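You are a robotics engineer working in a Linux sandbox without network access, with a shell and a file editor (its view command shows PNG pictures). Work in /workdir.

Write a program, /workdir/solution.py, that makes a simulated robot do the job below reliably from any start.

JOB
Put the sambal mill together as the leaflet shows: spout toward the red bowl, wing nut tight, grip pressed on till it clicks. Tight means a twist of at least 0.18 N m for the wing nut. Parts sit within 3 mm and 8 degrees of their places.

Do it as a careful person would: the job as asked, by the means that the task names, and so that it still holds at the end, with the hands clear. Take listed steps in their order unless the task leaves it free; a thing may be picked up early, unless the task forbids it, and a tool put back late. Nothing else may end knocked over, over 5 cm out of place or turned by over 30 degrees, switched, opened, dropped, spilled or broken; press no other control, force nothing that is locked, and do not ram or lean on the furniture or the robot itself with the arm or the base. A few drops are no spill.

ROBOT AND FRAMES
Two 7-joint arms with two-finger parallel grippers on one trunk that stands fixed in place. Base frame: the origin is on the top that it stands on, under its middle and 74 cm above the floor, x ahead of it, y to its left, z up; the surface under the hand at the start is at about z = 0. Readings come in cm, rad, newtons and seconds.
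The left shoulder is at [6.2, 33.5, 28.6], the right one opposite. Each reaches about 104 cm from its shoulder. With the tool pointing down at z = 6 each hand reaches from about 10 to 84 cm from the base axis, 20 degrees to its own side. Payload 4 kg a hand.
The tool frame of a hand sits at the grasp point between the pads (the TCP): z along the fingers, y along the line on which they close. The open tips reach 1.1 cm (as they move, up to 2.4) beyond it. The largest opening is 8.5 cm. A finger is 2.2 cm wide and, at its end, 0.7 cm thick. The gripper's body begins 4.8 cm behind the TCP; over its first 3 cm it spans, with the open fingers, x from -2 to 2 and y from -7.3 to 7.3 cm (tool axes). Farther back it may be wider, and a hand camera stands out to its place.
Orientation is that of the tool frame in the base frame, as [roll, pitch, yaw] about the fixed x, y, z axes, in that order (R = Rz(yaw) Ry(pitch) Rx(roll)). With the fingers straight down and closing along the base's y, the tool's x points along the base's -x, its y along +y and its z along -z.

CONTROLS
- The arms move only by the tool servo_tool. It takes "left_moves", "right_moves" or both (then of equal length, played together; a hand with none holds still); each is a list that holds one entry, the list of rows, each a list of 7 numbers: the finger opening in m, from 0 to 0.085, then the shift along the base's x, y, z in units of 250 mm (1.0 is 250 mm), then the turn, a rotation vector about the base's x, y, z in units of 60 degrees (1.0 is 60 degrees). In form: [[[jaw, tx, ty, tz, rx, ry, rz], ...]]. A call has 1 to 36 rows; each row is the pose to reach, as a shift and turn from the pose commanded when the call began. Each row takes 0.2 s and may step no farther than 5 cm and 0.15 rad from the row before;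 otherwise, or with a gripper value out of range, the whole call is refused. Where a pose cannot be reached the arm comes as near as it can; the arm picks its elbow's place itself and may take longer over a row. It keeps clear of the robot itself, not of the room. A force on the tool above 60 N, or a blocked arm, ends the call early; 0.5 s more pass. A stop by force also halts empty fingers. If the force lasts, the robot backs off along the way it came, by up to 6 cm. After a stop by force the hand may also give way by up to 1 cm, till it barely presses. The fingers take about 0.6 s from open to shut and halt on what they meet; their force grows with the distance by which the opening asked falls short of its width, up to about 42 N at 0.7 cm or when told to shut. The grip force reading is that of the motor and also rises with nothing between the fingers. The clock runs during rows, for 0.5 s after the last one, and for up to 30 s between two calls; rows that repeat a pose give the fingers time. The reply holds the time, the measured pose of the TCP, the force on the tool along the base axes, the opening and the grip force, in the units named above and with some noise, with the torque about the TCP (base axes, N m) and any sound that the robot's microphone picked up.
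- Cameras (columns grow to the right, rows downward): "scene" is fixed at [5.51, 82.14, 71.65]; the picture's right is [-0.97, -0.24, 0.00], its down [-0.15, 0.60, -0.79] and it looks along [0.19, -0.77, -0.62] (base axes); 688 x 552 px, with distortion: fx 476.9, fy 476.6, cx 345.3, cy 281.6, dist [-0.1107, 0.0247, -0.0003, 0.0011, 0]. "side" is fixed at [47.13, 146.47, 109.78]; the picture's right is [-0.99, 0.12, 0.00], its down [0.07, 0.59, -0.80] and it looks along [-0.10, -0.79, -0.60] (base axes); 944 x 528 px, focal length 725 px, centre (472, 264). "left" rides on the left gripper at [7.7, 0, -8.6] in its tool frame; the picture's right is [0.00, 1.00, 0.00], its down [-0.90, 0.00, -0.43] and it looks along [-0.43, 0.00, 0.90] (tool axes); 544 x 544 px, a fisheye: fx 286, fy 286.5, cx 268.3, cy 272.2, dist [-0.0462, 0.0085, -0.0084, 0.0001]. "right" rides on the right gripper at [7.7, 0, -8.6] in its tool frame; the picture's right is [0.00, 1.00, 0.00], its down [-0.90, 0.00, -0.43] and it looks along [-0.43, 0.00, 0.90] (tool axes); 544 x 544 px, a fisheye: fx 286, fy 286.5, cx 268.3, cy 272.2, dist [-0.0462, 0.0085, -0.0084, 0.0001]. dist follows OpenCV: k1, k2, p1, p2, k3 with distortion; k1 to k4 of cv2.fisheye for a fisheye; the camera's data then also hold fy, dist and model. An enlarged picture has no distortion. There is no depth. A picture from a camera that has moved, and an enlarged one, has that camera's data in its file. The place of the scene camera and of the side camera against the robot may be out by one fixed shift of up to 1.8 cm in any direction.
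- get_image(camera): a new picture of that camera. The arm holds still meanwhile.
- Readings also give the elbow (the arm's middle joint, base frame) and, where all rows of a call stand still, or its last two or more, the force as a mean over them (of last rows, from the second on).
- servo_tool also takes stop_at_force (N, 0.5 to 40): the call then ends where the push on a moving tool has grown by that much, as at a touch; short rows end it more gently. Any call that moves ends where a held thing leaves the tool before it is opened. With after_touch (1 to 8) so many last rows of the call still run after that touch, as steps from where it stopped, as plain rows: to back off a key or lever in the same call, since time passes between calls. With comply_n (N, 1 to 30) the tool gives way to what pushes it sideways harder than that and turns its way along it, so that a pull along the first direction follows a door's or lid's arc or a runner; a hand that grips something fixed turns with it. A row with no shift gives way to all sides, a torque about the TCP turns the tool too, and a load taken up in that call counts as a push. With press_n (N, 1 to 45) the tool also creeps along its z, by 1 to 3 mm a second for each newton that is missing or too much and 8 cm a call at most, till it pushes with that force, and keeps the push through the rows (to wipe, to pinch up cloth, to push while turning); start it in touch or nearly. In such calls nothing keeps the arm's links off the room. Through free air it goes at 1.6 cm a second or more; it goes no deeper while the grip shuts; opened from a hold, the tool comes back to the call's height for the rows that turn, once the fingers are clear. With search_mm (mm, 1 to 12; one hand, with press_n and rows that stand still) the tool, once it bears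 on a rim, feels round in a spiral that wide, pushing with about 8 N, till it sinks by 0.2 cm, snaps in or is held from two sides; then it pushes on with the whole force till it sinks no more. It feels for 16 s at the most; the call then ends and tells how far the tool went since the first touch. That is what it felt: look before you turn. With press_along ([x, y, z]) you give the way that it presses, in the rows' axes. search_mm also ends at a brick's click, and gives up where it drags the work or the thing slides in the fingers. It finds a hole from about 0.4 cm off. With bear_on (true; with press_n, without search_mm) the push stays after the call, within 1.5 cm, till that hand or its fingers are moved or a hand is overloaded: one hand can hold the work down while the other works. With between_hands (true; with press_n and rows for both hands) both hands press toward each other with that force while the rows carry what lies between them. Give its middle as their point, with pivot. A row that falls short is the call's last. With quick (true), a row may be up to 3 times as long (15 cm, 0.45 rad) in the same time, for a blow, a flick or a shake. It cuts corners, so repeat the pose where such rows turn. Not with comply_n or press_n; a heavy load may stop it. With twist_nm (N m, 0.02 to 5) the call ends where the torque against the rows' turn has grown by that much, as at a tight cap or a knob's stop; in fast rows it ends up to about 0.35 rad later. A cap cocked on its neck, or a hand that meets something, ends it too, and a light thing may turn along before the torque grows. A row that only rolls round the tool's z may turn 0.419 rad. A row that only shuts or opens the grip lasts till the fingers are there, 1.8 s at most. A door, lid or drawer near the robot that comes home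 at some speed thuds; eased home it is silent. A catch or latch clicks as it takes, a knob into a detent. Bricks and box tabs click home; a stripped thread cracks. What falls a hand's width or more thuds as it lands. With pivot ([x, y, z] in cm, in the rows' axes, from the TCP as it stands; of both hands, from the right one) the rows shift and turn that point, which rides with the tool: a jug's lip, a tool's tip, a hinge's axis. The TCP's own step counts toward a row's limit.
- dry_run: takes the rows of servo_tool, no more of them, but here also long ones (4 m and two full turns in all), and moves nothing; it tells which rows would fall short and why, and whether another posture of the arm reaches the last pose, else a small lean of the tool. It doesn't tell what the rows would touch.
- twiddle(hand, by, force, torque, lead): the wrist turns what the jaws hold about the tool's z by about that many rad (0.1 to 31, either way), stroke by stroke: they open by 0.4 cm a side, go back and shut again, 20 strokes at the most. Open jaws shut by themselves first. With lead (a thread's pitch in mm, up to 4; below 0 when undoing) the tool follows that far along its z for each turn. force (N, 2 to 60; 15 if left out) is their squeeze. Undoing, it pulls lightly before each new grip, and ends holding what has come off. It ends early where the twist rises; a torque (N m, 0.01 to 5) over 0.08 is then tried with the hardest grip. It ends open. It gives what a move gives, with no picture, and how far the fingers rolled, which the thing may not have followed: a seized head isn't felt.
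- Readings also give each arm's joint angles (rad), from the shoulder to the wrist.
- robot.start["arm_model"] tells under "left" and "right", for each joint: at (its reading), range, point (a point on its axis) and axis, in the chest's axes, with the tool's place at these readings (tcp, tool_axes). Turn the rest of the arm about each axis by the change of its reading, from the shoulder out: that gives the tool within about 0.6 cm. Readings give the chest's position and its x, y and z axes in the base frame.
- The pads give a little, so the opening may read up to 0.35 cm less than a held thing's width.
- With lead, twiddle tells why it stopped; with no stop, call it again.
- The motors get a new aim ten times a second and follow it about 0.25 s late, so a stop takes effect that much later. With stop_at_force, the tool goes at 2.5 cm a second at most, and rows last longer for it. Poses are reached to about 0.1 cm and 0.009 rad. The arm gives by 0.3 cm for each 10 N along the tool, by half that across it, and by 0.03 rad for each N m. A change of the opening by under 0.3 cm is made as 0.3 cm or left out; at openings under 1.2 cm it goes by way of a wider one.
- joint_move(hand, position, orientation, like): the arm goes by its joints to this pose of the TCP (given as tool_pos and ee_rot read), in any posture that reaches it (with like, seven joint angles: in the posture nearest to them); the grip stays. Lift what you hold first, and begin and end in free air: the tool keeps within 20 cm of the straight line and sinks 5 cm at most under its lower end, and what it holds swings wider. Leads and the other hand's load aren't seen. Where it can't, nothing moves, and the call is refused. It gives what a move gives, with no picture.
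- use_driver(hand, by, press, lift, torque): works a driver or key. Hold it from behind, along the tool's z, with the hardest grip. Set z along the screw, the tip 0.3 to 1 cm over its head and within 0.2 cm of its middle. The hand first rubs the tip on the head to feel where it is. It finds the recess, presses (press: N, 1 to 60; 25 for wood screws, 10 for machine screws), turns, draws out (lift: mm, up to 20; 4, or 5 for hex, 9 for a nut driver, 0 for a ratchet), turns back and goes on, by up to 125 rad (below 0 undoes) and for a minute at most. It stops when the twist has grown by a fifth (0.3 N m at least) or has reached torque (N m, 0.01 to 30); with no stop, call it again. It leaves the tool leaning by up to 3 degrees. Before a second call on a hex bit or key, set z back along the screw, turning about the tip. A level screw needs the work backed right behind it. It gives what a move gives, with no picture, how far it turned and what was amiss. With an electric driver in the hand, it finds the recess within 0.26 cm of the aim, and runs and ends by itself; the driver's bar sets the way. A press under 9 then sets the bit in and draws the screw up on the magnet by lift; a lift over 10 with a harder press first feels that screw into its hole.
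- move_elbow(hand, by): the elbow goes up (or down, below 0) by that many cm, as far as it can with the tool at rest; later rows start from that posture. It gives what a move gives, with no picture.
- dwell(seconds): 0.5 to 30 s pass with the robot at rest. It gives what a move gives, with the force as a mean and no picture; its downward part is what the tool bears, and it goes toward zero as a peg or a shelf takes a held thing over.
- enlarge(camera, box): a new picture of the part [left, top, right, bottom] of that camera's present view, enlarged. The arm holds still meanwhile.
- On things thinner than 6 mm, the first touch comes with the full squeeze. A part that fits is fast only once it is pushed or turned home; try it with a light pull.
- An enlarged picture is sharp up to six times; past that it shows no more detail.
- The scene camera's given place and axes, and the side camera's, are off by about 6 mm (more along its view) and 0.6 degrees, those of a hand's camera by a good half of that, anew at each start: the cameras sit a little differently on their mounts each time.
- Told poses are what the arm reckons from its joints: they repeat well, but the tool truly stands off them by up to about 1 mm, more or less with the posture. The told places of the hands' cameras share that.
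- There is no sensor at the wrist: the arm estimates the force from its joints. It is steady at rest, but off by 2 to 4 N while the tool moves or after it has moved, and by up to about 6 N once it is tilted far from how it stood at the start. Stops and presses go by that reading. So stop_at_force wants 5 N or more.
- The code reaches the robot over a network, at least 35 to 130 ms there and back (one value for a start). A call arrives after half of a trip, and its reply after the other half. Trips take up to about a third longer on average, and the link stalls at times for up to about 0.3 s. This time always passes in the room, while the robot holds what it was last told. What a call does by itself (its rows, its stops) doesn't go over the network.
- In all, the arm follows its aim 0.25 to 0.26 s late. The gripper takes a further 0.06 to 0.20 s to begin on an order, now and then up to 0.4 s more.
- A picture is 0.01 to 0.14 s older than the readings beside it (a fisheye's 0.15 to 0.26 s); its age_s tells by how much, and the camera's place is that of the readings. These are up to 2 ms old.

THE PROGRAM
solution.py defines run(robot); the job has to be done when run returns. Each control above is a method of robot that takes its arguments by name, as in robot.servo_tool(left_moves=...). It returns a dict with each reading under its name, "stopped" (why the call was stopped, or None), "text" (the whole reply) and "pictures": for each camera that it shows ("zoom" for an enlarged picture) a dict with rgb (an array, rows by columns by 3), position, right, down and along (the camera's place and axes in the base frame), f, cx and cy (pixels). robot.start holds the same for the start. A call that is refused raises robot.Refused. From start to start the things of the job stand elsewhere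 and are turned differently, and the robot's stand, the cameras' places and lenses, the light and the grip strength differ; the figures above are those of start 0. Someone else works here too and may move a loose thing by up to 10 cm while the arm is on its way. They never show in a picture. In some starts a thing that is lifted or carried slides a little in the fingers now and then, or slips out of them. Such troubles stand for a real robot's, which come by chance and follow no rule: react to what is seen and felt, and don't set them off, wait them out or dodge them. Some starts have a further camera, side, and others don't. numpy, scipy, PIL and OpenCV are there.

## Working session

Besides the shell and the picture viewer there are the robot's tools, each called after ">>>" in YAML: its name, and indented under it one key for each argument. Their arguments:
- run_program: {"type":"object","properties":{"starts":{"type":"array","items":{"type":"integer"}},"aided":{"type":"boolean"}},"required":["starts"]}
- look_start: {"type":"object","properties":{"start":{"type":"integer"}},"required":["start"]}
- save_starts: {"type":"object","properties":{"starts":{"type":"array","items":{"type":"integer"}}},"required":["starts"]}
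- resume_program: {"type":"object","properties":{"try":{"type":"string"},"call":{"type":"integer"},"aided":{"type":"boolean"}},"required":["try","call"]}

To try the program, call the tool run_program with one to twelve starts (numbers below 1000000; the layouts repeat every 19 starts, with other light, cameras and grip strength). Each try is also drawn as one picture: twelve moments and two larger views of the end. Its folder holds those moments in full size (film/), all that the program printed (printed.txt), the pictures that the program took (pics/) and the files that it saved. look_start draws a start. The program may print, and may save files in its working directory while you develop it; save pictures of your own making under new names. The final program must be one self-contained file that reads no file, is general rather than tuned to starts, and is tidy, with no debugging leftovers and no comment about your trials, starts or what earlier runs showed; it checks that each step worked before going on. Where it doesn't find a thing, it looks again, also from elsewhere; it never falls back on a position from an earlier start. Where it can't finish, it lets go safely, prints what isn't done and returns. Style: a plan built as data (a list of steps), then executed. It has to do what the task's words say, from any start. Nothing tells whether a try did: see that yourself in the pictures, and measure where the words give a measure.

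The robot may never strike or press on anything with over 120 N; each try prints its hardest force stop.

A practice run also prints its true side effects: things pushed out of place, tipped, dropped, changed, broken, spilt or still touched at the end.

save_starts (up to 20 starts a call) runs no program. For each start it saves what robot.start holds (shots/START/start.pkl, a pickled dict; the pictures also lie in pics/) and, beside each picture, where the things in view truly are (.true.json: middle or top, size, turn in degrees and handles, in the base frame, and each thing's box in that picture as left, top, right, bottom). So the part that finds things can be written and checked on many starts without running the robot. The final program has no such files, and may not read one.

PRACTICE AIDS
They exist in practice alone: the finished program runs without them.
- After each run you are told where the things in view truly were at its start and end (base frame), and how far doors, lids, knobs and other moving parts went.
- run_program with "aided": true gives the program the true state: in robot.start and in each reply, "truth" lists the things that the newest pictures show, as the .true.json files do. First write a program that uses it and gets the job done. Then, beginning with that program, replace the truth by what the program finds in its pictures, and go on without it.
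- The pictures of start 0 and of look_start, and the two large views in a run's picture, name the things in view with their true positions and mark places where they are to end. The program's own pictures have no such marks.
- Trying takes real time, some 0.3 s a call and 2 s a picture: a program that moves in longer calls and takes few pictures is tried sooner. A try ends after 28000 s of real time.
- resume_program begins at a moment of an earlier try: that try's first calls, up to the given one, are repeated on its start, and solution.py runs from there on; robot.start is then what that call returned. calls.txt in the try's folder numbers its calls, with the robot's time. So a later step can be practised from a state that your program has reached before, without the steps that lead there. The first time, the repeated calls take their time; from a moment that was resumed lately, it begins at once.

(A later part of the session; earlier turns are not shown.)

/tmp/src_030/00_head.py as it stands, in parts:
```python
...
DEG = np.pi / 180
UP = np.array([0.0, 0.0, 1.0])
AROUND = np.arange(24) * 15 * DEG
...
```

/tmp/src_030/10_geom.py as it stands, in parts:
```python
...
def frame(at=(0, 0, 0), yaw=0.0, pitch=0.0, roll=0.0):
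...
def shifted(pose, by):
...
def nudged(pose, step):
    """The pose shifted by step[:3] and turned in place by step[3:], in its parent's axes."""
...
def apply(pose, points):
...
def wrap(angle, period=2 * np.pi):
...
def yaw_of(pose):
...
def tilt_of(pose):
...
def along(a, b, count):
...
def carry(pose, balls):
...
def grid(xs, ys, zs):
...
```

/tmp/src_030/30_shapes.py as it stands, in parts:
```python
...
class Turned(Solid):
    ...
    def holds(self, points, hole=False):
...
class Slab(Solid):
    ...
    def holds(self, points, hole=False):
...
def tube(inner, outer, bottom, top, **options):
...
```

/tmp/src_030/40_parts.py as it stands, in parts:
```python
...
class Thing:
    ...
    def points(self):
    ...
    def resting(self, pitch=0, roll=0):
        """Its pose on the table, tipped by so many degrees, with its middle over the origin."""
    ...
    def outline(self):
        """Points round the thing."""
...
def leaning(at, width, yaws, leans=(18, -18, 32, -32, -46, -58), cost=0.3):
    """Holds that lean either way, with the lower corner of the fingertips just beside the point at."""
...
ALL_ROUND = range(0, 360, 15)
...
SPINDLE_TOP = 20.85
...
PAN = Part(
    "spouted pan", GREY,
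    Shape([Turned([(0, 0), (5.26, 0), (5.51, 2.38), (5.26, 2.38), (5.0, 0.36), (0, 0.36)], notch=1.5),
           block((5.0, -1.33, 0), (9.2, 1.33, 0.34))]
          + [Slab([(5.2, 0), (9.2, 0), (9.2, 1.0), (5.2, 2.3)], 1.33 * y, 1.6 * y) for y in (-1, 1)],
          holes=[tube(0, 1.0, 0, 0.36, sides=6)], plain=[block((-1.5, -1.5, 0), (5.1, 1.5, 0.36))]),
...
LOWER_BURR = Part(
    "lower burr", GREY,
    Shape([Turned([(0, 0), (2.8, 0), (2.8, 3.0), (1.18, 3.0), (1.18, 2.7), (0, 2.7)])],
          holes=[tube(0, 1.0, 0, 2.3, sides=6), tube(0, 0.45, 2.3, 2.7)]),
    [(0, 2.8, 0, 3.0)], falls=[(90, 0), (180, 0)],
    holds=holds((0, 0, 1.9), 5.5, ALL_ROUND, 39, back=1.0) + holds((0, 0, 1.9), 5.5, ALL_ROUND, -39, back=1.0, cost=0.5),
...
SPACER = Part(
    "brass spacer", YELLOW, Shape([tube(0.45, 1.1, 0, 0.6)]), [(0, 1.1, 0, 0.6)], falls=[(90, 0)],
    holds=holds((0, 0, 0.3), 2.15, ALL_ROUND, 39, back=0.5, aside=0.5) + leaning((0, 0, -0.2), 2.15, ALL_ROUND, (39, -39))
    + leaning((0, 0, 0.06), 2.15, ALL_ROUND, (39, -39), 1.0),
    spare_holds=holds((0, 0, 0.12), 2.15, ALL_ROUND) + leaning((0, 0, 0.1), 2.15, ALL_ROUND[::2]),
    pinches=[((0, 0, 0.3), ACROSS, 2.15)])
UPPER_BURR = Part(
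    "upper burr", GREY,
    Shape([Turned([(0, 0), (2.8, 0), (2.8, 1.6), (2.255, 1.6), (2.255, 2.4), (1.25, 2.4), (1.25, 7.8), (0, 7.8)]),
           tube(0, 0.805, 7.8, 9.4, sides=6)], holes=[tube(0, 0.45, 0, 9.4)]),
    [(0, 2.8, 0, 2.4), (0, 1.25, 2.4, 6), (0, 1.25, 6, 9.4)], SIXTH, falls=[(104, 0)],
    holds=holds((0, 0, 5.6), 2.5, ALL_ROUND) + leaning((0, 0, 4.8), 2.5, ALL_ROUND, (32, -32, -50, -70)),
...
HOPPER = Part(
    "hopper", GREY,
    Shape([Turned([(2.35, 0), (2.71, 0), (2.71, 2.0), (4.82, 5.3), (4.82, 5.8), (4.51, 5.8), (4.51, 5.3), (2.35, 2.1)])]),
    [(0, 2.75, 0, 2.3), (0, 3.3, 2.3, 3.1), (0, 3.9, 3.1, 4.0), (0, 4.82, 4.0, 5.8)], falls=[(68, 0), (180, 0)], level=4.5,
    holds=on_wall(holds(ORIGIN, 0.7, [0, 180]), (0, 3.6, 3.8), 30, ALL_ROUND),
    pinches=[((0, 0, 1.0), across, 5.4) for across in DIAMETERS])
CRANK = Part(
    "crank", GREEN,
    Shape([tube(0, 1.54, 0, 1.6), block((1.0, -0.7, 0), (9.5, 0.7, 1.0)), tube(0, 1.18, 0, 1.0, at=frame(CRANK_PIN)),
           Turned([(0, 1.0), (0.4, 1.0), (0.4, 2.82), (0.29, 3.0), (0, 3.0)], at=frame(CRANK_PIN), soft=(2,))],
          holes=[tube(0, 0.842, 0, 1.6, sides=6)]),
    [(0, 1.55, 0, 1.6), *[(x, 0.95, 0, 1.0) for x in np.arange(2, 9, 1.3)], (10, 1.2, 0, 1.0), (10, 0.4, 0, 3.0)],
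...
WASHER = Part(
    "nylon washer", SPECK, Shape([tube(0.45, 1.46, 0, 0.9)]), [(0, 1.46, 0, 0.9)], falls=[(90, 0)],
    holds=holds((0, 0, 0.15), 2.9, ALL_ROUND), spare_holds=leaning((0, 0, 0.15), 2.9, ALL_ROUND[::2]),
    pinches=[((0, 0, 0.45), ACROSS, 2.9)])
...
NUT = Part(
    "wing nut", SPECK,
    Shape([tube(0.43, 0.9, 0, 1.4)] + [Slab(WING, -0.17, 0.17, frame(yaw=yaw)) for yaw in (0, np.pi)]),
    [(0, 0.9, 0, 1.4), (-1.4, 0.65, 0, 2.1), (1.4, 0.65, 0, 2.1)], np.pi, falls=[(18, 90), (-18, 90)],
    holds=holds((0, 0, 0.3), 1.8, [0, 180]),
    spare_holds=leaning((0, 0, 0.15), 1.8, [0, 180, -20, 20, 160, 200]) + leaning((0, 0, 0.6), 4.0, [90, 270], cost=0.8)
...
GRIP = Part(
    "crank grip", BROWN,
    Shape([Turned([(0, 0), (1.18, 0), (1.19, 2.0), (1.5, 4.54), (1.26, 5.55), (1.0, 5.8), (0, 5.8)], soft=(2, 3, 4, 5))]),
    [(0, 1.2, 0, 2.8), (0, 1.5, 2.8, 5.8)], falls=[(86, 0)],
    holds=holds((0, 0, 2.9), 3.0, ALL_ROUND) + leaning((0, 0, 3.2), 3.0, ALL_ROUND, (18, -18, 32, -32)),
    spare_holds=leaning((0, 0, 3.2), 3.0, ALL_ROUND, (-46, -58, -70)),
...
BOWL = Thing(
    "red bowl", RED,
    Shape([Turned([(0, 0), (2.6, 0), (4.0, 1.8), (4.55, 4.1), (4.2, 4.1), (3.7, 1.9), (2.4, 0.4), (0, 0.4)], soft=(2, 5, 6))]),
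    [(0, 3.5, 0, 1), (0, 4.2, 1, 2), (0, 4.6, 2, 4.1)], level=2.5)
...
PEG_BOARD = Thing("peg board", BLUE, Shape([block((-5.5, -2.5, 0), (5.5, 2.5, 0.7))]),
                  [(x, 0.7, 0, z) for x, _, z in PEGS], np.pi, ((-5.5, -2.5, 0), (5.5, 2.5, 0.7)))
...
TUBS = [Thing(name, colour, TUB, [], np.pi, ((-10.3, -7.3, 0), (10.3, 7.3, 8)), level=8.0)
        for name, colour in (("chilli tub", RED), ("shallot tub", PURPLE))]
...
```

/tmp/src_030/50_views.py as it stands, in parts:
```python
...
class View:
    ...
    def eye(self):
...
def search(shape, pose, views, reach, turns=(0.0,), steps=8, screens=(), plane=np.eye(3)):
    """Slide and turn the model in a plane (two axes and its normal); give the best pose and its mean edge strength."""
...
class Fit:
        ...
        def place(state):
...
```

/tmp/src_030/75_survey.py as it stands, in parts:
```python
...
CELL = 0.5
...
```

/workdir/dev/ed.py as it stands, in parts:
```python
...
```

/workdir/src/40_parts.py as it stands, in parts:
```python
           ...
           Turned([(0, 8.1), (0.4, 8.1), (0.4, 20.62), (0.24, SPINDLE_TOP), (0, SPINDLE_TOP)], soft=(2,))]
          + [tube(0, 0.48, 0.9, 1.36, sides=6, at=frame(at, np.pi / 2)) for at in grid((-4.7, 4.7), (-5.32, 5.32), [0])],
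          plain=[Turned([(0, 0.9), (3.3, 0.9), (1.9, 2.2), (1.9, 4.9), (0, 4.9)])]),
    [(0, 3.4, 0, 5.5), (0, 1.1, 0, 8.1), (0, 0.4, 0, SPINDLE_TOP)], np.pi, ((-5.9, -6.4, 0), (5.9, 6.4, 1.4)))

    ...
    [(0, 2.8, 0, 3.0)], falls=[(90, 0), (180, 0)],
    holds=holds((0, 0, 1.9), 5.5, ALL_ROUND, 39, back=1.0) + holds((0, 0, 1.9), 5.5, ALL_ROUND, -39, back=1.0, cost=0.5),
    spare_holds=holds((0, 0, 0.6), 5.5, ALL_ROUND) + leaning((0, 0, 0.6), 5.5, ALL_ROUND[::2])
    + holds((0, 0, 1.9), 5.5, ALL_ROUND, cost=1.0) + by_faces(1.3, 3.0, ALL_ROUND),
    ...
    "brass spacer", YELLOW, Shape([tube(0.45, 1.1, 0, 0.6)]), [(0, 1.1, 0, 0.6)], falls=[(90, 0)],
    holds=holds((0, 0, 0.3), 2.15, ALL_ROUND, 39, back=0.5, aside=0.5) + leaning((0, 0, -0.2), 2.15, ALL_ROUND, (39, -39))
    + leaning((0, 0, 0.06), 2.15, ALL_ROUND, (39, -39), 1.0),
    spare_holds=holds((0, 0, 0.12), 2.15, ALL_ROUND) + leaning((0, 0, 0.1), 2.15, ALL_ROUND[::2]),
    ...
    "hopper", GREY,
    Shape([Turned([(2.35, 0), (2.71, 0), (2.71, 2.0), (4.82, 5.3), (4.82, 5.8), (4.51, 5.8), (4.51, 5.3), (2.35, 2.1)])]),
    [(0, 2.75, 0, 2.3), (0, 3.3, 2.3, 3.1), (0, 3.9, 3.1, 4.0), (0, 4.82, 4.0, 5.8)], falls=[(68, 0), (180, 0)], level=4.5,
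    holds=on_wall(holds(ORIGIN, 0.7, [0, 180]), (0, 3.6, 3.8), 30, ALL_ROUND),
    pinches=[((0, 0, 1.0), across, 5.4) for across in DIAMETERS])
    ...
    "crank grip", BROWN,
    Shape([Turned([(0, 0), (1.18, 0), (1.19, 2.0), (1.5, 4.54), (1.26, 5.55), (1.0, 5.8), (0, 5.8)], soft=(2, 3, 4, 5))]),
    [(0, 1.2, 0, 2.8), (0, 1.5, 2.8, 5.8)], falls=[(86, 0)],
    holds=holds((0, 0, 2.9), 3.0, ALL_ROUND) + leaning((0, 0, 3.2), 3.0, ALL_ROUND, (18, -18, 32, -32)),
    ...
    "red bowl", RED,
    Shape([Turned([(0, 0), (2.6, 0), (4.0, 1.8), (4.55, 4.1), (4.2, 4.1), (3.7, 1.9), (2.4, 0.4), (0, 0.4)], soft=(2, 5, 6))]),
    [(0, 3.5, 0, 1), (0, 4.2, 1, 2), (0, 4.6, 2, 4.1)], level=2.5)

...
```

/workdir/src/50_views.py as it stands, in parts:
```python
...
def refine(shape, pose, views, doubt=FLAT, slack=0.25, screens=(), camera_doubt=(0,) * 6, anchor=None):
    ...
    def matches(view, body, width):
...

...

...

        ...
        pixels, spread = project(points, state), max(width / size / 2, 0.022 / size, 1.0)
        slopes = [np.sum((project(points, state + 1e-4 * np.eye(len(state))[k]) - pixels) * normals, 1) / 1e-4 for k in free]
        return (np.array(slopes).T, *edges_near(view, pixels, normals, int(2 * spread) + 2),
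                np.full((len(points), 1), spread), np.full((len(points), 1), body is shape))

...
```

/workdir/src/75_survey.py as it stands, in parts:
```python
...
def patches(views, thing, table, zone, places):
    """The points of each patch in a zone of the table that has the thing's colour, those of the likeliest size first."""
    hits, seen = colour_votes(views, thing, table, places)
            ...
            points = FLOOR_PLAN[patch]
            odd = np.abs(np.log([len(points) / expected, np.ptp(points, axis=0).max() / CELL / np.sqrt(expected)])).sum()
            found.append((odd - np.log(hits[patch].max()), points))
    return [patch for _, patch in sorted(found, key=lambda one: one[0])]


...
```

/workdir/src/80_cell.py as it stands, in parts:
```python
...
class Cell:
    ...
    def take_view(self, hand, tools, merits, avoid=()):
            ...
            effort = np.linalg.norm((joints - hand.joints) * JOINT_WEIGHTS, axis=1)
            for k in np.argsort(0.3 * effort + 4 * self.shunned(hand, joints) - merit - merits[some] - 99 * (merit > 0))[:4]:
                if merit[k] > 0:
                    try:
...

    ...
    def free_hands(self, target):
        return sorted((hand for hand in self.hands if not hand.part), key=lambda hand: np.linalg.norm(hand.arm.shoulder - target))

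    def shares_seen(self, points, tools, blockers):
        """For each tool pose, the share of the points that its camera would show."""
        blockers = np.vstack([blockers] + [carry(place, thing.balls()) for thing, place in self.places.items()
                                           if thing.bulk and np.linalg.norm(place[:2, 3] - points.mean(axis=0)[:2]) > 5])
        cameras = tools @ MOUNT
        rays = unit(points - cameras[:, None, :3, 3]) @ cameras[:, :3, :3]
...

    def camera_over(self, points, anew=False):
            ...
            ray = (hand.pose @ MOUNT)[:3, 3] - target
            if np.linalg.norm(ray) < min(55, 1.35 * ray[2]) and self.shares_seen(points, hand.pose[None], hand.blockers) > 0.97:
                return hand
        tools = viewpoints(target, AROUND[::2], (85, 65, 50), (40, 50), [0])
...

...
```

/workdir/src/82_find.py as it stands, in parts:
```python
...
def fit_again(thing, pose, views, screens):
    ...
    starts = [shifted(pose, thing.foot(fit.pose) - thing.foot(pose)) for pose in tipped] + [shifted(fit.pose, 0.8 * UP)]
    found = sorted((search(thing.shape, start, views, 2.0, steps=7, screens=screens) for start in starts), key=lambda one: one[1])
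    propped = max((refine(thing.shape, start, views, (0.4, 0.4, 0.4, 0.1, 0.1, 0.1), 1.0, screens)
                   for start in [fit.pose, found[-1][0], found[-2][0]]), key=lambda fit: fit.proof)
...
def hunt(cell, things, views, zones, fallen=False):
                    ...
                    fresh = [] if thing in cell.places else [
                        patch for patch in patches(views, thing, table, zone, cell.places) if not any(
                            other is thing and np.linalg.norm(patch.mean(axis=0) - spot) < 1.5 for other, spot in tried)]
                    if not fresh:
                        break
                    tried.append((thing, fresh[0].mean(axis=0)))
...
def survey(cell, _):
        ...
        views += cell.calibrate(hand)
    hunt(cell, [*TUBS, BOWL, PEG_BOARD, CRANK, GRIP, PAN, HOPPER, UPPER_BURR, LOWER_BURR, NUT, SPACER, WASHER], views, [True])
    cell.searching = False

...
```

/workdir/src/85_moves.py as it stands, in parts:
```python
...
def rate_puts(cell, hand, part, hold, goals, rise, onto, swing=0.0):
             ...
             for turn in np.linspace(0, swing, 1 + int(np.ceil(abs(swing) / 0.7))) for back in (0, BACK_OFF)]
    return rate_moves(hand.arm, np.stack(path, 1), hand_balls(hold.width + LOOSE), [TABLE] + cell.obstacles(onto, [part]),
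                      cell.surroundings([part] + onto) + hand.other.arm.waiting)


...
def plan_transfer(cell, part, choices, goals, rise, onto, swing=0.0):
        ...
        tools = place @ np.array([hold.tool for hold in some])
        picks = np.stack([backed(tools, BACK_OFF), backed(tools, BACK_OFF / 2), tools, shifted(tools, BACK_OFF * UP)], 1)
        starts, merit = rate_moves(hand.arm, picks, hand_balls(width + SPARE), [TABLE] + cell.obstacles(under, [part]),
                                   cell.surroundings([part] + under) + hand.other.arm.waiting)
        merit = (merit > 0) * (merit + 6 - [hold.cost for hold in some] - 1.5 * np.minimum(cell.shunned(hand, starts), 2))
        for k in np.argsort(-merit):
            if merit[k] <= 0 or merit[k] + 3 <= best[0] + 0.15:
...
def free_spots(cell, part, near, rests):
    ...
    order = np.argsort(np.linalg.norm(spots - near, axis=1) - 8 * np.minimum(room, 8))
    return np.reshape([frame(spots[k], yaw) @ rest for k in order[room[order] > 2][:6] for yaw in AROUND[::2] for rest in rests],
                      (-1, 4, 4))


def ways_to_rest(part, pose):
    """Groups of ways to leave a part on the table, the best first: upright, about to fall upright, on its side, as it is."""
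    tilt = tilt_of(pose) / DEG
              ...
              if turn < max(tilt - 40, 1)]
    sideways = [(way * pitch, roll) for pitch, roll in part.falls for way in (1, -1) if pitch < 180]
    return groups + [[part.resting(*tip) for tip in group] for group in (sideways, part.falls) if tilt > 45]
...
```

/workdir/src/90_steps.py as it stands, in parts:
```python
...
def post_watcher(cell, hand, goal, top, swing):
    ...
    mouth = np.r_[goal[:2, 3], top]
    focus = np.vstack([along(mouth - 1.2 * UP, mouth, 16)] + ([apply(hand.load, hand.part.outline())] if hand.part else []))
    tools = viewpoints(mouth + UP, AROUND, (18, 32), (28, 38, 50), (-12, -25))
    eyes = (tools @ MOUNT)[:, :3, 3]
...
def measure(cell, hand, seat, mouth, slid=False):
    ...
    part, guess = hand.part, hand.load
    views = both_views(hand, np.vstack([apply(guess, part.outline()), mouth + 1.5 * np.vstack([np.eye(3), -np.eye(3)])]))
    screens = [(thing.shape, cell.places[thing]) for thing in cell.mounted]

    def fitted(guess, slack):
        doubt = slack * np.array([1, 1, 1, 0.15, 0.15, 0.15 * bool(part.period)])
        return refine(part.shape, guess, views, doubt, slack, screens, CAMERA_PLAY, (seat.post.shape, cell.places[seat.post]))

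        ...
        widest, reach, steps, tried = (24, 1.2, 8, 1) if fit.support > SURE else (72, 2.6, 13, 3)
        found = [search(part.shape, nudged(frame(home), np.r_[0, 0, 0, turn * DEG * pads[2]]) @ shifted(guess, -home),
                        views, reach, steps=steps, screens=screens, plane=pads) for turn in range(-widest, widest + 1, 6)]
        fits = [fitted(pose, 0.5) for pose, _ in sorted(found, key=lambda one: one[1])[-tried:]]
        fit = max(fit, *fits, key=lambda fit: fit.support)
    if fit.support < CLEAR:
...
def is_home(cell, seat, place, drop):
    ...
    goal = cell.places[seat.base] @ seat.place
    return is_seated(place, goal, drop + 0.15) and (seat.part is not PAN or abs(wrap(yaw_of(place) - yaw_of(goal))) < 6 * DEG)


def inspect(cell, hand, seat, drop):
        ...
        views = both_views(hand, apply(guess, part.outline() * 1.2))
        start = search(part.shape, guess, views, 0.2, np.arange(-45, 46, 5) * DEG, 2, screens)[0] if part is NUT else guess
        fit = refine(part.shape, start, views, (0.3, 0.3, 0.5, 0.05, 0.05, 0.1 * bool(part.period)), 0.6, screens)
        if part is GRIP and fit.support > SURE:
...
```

```bash
cd /workdir && cat src/*.py > /tmp/before.py && cat > /tmp/e.py <<'E'
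exec(open('/workdir/dev/ed.py').read())
ed('40',
"""[(0, 3.4, 0, 5.5), (0, 1.1, 0, 8.1), (0, 0.4, 0, SPINDLE_TOP)], np.pi""","""[(0, 3.4, 0, 5.5), (0, 1.1, 0, 8.1), (0, 0.4, 0, SPINDLE_TOP)], np.pi""",
"""          + [tube(0, 0.48, 0.9, 1.36, sides=6, at=frame(at, np.pi / 2)) for at in grid((-4.7, 4.7), (-5.32, 5.32), [0])],
""","""          + [tube(0, 0.48, 0.9, 1.36, sides=6, at=frame(at, np.pi / 2))
             for at in grid((-4.7, 4.7), (-5.32, 5.32), [0])],
""",
"""ALL_ROUND, 39, back=1.0) + holds(""","""ALL_ROUND, 39, back=1.0)
    + holds(""",
"""back=0.5, aside=0.5) + leaning((0, 0, -0.2), 2.15, ALL_ROUND, (39, -39))
    + leaning(""","""back=0.5, aside=0.5)
    + leaning((0, 0, -0.2), 2.15, ALL_ROUND, (39, -39)) + leaning(""",
"""(4.82, 5.8), (4.51, 5.8), (4.51, 5.3), (2.35, 2.1)])]),
""","""(4.82, 5.8),
                   (4.51, 5.8), (4.51, 5.3), (2.35, 2.1)])]),
""",
"""(0, 4.82, 4.0, 5.8)], falls=""","""(0, 4.82, 4.0, 5.8)],
    falls=""",
"""(1.0, 5.8), (0, 5.8)], soft=""","""(1.0, 5.8), (0, 5.8)],
                  soft=""",
"""(2.4, 0.4), (0, 0.4)], soft=""","""(2.4, 0.4), (0, 0.4)],
                  soft=""")
ed('50',
""" - pixels) * normals, 1) / 1e-4 for k in free]""",""" - pixels) * normals, 1) / 1e-4
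                  for k in free]""")
ed('75',
"""    """+'"""'+"The points of each patch in a zone of the table that has the thing's colour, those of the likeliest size first.",
"""    """+'"""'+"The points of each patch in a zone of the table that has the thing's colour, the likeliest in size first.",
"""            odd = np.abs(np.log([len(points) / expected, np.ptp(points, axis=0).max() / CELL / np.sqrt(expected)])).sum()
""","""            odd = np.abs(np.log([len(points) / expected,
                                 np.ptp(points, axis=0).max() / CELL / np.sqrt(expected)])).sum()
""")
ed('80',
"""            for k in np.argsort(0.3 * effort + 4 * self.shunned(hand, joints) - merit - merits[some] - 99 * (merit > 0))[:4]:
""","""            cost = 0.3 * effort + 4 * self.shunned(hand, joints) - merit - merits[some] - 99 * (merit > 0)
            for k in np.argsort(cost)[:4]:
""",
"""        return sorted((hand for hand in self.hands if not hand.part), key=""","""        return sorted((hand for hand in self.hands if not hand.part),
                      key=""",
"""        blockers = np.vstack([blockers] + [carry(place, thing.balls()) for thing, place in self.places.items()
                                           if thing.bulk and np.linalg.norm(place[:2, 3] - points.mean(axis=0)[:2]) > 5])
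""","""        others = [carry(place, thing.balls()) for thing, place in self.places.items()
                  if thing.bulk and np.linalg.norm(place[:2, 3] - points.mean(axis=0)[:2]) > 5]
        blockers = np.vstack([blockers] + others)
""",
"""            if np.linalg.norm(ray) < min(55, 1.35 * ray[2]) and self.shares_seen(points, hand.pose[None], hand.blockers) > 0.97:
""","""            overhead = np.linalg.norm(ray) < min(55, 1.35 * ray[2])
            if overhead and self.shares_seen(points, hand.pose[None], hand.blockers) > 0.97:
""")
ed('82',
"""    found = sorted((search(thing.shape, start, views, 2.0, steps=7, screens=screens) for start in starts), key=""",
"""    found = sorted((search(thing.shape, start, views, 2.0, steps=7, screens=screens) for start in starts),
                   key=""",
"""                        patch for patch in patches(views, thing, table, zone, cell.places) if not any(
                            other is thing and np.linalg.norm(patch.mean(axis=0) - spot) < 1.5 for other, spot in tried)]
""","""                        patch for patch in patches(views, thing, table, zone, cell.places)
                        if not any(other is thing and np.linalg.norm(patch.mean(axis=0) - spot) < 1.5
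                                   for other, spot in tried)]
""",
"""    hunt(cell, [*TUBS, BOWL, PEG_BOARD, CRANK, GRIP, PAN, HOPPER, UPPER_BURR, LOWER_BURR, NUT, SPACER, WASHER], views, [True])
""","""    things = [*TUBS, BOWL, PEG_BOARD, CRANK, GRIP, PAN, HOPPER, UPPER_BURR, LOWER_BURR, NUT, SPACER, WASHER]
    hunt(cell, things, views, [True])
""")
ed('85',
"""    return rate_moves(hand.arm, np.stack(path, 1), hand_balls(hold.width + LOOSE), [TABLE] + cell.obstacles(onto, [part]),
                      cell.surroundings([part] + onto) + hand.other.arm.waiting)
""","""    return rate_moves(hand.arm, np.stack(path, 1), hand_balls(hold.width + LOOSE),
                      [TABLE] + cell.obstacles(onto, [part]), cell.surroundings([part] + onto) + hand.other.arm.waiting)
""",
"""        picks = np.stack([backed(tools, BACK_OFF), backed(tools, BACK_OFF / 2), tools, shifted(tools, BACK_OFF * UP)], 1)
        starts, merit = rate_moves(hand.arm, picks, hand_balls(width + SPARE), [TABLE] + cell.obstacles(under, [part]),
""","""        path = [backed(tools, BACK_OFF), backed(tools, BACK_OFF / 2), tools, shifted(tools, BACK_OFF * UP)]
        starts, merit = rate_moves(hand.arm, np.stack(path, 1), hand_balls(width + SPARE),
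                                   [TABLE] + cell.obstacles(under, [part]),
""",
"""        merit = (merit > 0) * (merit + 6 - [hold.cost for hold in some] - 1.5 * np.minimum(cell.shunned(hand, starts), 2))
""","""        costs = [hold.cost for hold in some] + 1.5 * np.minimum(cell.shunned(hand, starts), 2) * np.ones(len(some))
        merit = (merit > 0) * (merit + 6 - costs)
""",
"""    return np.reshape([frame(spots[k], yaw) @ rest for k in order[room[order] > 2][:6] for yaw in AROUND[::2] for rest in rests],
                      (-1, 4, 4))
""","""    return np.reshape([frame(spots[k], yaw) @ rest for k in order[room[order] > 2][:6]
                       for yaw in AROUND[::2] for rest in rests], (-1, 4, 4))
""",
("""    \"\"\"Groups of ways to leave a part""","    sideways ="),
'''    """Groups of ways to leave a part on the table, the best first: upright, falling upright, on its side, as it is."""
    tilt = tilt_of(pose) / DEG
    turns_and_gaps = ((0, 0), (0, 0.9), (20, 0.3), (31, 0.3), (35, 0.3), (38, 0.3), (20, 0.9), (31, 0.9), (38, 0.9))
    groups = [[shifted(part.resting(*tip), gap * UP) for tip in sorted({(turn, 0), (-turn, 0), (0, turn), (0, -turn)})]
              for turn, gap in turns_and_gaps if turn < max(tilt - 40, 1)]
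''')
ed('90',
"""    focus = np.vstack([along(mouth - 1.2 * UP, mouth, 16)] + ([apply(hand.load, hand.part.outline())] if hand.part else []))
""","""    load = [apply(hand.load, hand.part.outline())] if hand.part else []
    focus = np.vstack([along(mouth - 1.2 * UP, mouth, 16)] + load)
""",
"""    views = both_views(hand, np.vstack([apply(guess, part.outline()), mouth + 1.5 * np.vstack([np.eye(3), -np.eye(3)])]))
    screens = [(thing.shape, cell.places[thing]) for thing in cell.mounted]
""","""    views = both_views(hand, np.vstack([apply(guess, part.outline()), mouth + 1.5 * np.r_[np.eye(3), -np.eye(3)]]))
    screens = [(thing.shape, cell.places[thing]) for thing in cell.mounted]
    anchor = (seat.post.shape, cell.places[seat.post])
""",
"CAMERA_PLAY, (seat.post.shape, cell.places[seat.post]))","CAMERA_PLAY, anchor)",
"""        found = [search(part.shape, nudged(frame(home), np.r_[0, 0, 0, turn * DEG * pads[2]]) @ shifted(guess, -home),
                        views, reach, steps=steps, screens=screens, plane=pads) for turn in range(-widest, widest + 1, 6)]
""","""        found = [search(part.shape, nudged(frame(home), np.r_[0, 0, 0, turn * DEG * pads[2]]) @ shifted(guess, -home),
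                        views, reach, steps=steps, screens=screens, plane=pads)
                 for turn in range(-widest, widest + 1, 6)]
""",
"""    return is_seated(place, goal, drop + 0.15) and (seat.part is not PAN or abs(wrap(yaw_of(place) - yaw_of(goal))) < 6 * DEG)
""","""    facing = seat.part is not PAN or abs(wrap(yaw_of(place) - yaw_of(goal))) < 6 * DEG
    return facing and is_seated(place, goal, drop + 0.15)
""",
"""        start = search(part.shape, guess, views, 0.2, np.arange(-45, 46, 5) * DEG, 2, screens)[0] if part is NUT else guess
""","""        start = guess
        if part is NUT:
            start = search(part.shape, guess, views, 0.2, np.arange(-45, 46, 5) * DEG, 2, screens)[0]
""")
E
python /tmp/e.py; awk 'length>120{print FILENAME": "FNR": "length}' src/*.py; cat src/*.py > /tmp/after.py; python - <<'E'
import ast,re,difflib,collections
a,b=(ast.unparse(ast.parse(open(f'/tmp/{n}.py').read())).split('\n') for n in('before','after'))
print(*[l[:170] for l in difflib.unified_diff(a,b,n=0,lineterm='') if not l.startswith('@@')],sep='\n')
src=open('/tmp/after.py').read(); t=ast.parse(src)
use=collections.Counter([n.id for n in ast.walk(t) if isinstance(n,ast.Name) and isinstance(n.ctx,ast.Load)]+[n.attr for n in ast.walk(t) if isinstance(n,ast.Attribute) and isinstance(n.ctx,ast.Load)])
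defs=[n.name for n in ast.walk(t) if isinstance(n,(ast.FunctionDef,ast.ClassDef))]+[n.id for n in ast.walk(t) if isinstance(n,ast.Name) and isinstance(n.ctx,ast.Store)]+[n.attr for n in ast.walk(t) if isinstance(n,ast.Attribute) and isinstance(n.ctx,ast.Store)]+[x.asname or x.name for n in ast.walk(t) if isinstance(n,(ast.Import,ast.ImportFrom)) for x in n.names]
print('unused',{d for d in defs if not use[d]})
for f in ast.walk(t):
    if isinstance(f,ast.FunctionDef):
        loads={n.id for n in ast.walk(f) if isinstance(n,ast.Name) and isinstance(n.ctx,ast.Load)}
        un=[x.arg for x in f.args.args if x.arg not in loads and x.arg not in('self','_')]+[n.id for n in ast.walk(f) if isinstance(n,ast.Name) and isinstance(n.ctx,ast.Store) and n.id not in loads and n.id!='_']
        if un: print(f.name,un)
print('blank lines before sections',[len(m[1])-1 for m in re.finditer(r'(\n+)# -----',src)])
E
```

```text
--- 
+++ 
-    """The points of each patch in a zone of the table that has the thing's colour, those of the likeliest size first."""
+    """The points of each patch in a zone of the table that has the thing's colour, the likeliest in size first."""
-            for k in np.argsort(0.3 * effort + 4 * self.shunned(hand, joints) - merit - merits[some] - 99 * (merit > 0))[:4]:
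+            cost = 0.3 * effort + 4 * self.shunned(hand, joints) - merit - merits[some] - 99 * (merit > 0)
+            for k in np.argsort(cost)[:4]:
-        blockers = np.vstack([blockers] + [carry(place, thing.balls()) for thing, place in self.places.items() if thing.bulk and np.linalg.norm(place[:2, 3] - points.mea
+        others = [carry(place, thing.balls()) for thing, place in self.places.items() if thing.bulk and np.linalg.norm(place[:2, 3] - points.mean(axis=0)[:2]) > 5]
+        blockers = np.vstack([blockers] + others)
-            if np.linalg.norm(ray) < min(55, 1.35 * ray[2]) and self.shares_seen(points, hand.pose[None], hand.blockers) > 0.97:
+            overhead = np.linalg.norm(ray) < min(55, 1.35 * ray[2])
+            if overhead and self.shares_seen(points, hand.pose[None], hand.blockers) > 0.97:
-    hunt(cell, [*TUBS, BOWL, PEG_BOARD, CRANK, GRIP, PAN, HOPPER, UPPER_BURR, LOWER_BURR, NUT, SPACER, WASHER], views, [True])
+    things = [*TUBS, BOWL, PEG_BOARD, CRANK, GRIP, PAN, HOPPER, UPPER_BURR, LOWER_BURR, NUT, SPACER, WASHER]
+    hunt(cell, things, views, [True])
-        picks = np.stack([backed(tools, BACK_OFF), backed(tools, BACK_OFF / 2), tools, shifted(tools, BACK_OFF * UP)], 1)
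-        starts, merit = rate_moves(hand.arm, picks, hand_balls(width + SPARE), [TABLE] + cell.obstacles(under, [part]), cell.surroundings([part] + under) + hand.other.ar
-        merit = (merit > 0) * (merit + 6 - [hold.cost for hold in some] - 1.5 * np.minimum(cell.shunned(hand, starts), 2))
+        path = [backed(tools, BACK_OFF), backed(tools, BACK_OFF / 2), tools, shifted(tools, BACK_OFF * UP)]
+        starts, merit = rate_moves(hand.arm, np.stack(path, 1), hand_balls(width + SPARE), [TABLE] + cell.obstacles(under, [part]), cell.surroundings([part] + under) + h
+        costs = [hold.cost for hold in some] + 1.5 * np.minimum(cell.shunned(hand, starts), 2) * np.ones(len(some))
+        merit = (merit > 0) * (merit + 6 - costs)
-    """Groups of ways to leave a part on the table, the best first: upright, about to fall upright, on its side, as it is."""
+    """Groups of ways to leave a part on the table, the best first: upright, falling upright, on its side, as it is."""
-    groups = [[shifted(part.resting(*tip), gap * UP) for tip in sorted({(turn, 0), (-turn, 0), (0, turn), (0, -turn)})] for turn, gap in ((0, 0), (0, 0.9), (20, 0.3), (3
+    turns_and_gaps = ((0, 0), (0, 0.9), (20, 0.3), (31, 0.3), (35, 0.3), (38, 0.3), (20, 0.9), (31, 0.9), (38, 0.9))
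+    groups = [[shifted(part.resting(*tip), gap * UP) for tip in sorted({(turn, 0), (-turn, 0), (0, turn), (0, -turn)})] for turn, gap in turns_and_gaps if turn < max(til
-    focus = np.vstack([along(mouth - 1.2 * UP, mouth, 16)] + ([apply(hand.load, hand.part.outline())] if hand.part else []))
+    load = [apply(hand.load, hand.part.outline())] if hand.part else []
+    focus = np.vstack([along(mouth - 1.2 * UP, mouth, 16)] + load)
-    views = both_views(hand, np.vstack([apply(guess, part.outline()), mouth + 1.5 * np.vstack([np.eye(3), -np.eye(3)])]))
+    views = both_views(hand, np.vstack([apply(guess, part.outline()), mouth + 1.5 * np.r_[np.eye(3), -np.eye(3)]]))
+    anchor = (seat.post.shape, cell.places[seat.post])
-        return refine(part.shape, guess, views, doubt, slack, screens, CAMERA_PLAY, (seat.post.shape, cell.places[seat.post]))
+        return refine(part.shape, guess, views, doubt, slack, screens, CAMERA_PLAY, anchor)
-    return is_seated(place, goal, drop + 0.15) and (seat.part is not PAN or abs(wrap(yaw_of(place) - yaw_of(goal))) < 6 * DEG)
+    facing = seat.part is not PAN or abs(wrap(yaw_of(place) - yaw_of(goal))) < 6 * DEG
+    return facing and is_seated(place, goal, drop + 0.15)
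-        start = search(part.shape, guess, views, 0.2, np.arange(-45, 46, 5) * DEG, 2, screens)[0] if part is NUT else guess
+        start = guess
+        if part is NUT:
+            start = search(part.shape, guess, views, 0.2, np.arange(-45, 46, 5) * DEG, 2, screens)[0]
unused {'_', 'run'}
work_loose ['goal']
edges ['eye']
blank lines before sections [2, 2, 2, 2, 2, 2, 2, 2, 2, 2, 2, 2, 2, 2, 2, 2]
```

```bash
cd /workdir; ls; wc -l src/*.py; grep -n "work_loose" -r src; grep -n "np.ones(len(some))" -B6 -A6 -r src
```

```text
dev
pics
runs
shots
solution.py
src
start0
surv
    36 src/00_head.py
   126 src/10_geom.py
   138 src/20_arm.py
   127 src/30_shapes.py
   231 src/40_parts.py
   233 src/50_views.py
   138 src/60_hand.py
    93 src/70_routes.py
   115 src/75_survey.py
   177 src/80_cell.py
   171 src/82_find.py
   228 src/85_moves.py
   355 src/90_steps.py
    80 src/95_plan.py
  2248 total
src/90_steps.py:153:def work_loose(hand, seat, goal):
src/90_steps.py:178:        if not is_seated(hand.load, goal, seat.drop) and work_loose(hand, seat, goal):
src/85_moves.py-41-        some = [hold for hold in choices if hold.width == width]
src/85_moves.py-42-        tools = place @ np.array([hold.tool for hold in some])
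src/85_moves.py-43-        path = [backed(tools, BACK_OFF), backed(tools, BACK_OFF / 2), tools, shifted(tools, BACK_OFF * UP)]
src/85_moves.py-44-        starts, merit = rate_moves(hand.arm, np.stack(path, 1), hand_balls(width + SPARE),
src/85_moves.py-45-                                   [TABLE] + cell.obstacles(under, [part]),
src/85_moves.py-46-                                   cell.surroundings([part] + under) + hand.other.arm.waiting)
src/85_moves.py:47:        costs = [hold.cost for hold in some] + 1.5 * np.minimum(cell.shunned(hand, starts), 2) * np.ones(len(some))
src/85_moves.py-48-        merit = (merit > 0) * (merit + 6 - costs)
src/85_moves.py-49-        for k in np.argsort(-merit):
src/85_moves.py-50-            if merit[k] <= 0 or merit[k] + 3 <= best[0] + 0.15:
src/85_moves.py-51-                break
src/85_moves.py-52-            end = rate_puts(cell, hand, part, some[k], goals, rise, onto, swing)[1].max(initial=0)
src/85_moves.py-53-            if end > 0 and merit[k] + end > best[0]:
```

```bash
cd /workdir; cat dev/ed.py; cat dev/mk.sh; cat dev/h_log.py; cat dev/rep.py
```

```text
def ed(name,*pairs):
    import glob
    p,=glob.glob(f'/workdir/src/{name}*') if not name.endswith('.py') else ['/workdir/'+name]; s=open(p).read()
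    for old,new in zip(pairs[::2],pairs[1::2]):
        if isinstance(old,tuple):
            a=s.index(old[0]); b=s.index(old[1],a+1) if old[1] else len(s); s=s[:a]+new+s[b:]
        else:
            assert s.count(old)==1,(name,s.count(old),old); s=s.replace(old,new)
    open(p,'w').write(s)
#!/bin/bash
cd /workdir; cat src/*.py dev/common.py dev/hook.py "$@" > solution.py; python -c "import ast;ast.parse(open('solution.py').read())"
_match=match
def match(thing,rests,reach,views,screens,plane=np.eye(3)):
    f=_match(thing,rests,reach,views,screens,plane); DEV.setdefault('m',[]).append((thing,f,views)); return f
_identify=identify
def identify(c,wanted,patch,fallen):
    DEV['m']=[]; old=dict(c.places); t0=time.process_time(); _identify(c,wanted,patch,fallen)
    new=[t for t in c.places if c.places[t] is not old.get(t)]; out=[]
    for t in new:
        tt=DEV['T'].get({'chilli tub':'sealed chilli tub','shallot tub':'sealed shallot tub','red bowl':'sambal bowl'}.get(t.name,t.name)); p=c.places[t]
        if tt and tt['tilt']<5:
            tp=true_pose(tt); e=np.linalg.norm((p-tp)[:3,3]); ey=abs(wrap(yaw_of(p)-yaw_of(tp)-(t in TUBS)*np.pi/2,t.period))/DEG if t.period>2 else 0
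            out.append(f'{t.name} err {e:.2f},{ey:.0f}'+' BAD'*bool(e>.5 or ey>6))
        else: out.append(f'{t.name} {p[:3,3]} tilt {tilt_of(p)/DEG:.0f} {tt and (tt["centre"],tt["tilt"])}')
    log(' IDENT',wanted.name,patch.mean(axis=0)[:2].round(0),len(patch),'|',*[f'{t.name.split()[0][:5]}{f.support*100:.0f}' for t,f,_ in DEV['m']],'|',*out,f'{time.process_time()-t0:.0f}s')
    if DEV['m']:
        t,f,v=max([m for m in DEV['m'] if m[0] in new] or DEV['m'],key=lambda m:m[1].support); dump('ident_'+t.name.split()[-1],v,[(t.shape,f.pose)])
wrap_steps()
_run=run
def run(robot):
    try: _run(Spy(robot))
    except SystemExit: pass
    finally:
        import resource; log('RSS MB',resource.getrusage(0).ru_maxrss//1024)
import sys,glob,re
for d in sorted(glob.glob(f'/workdir/runs/{sys.argv[1]}_*'),key=lambda s:int(s.split('start')[1])):
    n=int(d.split('start')[1]); L=open(d+'/log.txt').read().split('\n')
    print(f'-- {n} (layout {n%19})',[l.split('cpu')[-1] for l in L if l.startswith('==')][-1:])
    for l in L:
        if re.search('TROUBLE|BAD|REFUSED|heard: (?!snap)|tilt [1-9]',l) or ('TRUTH moved' in l and len(sys.argv)>2): print('   ',l.strip()[:190])
```

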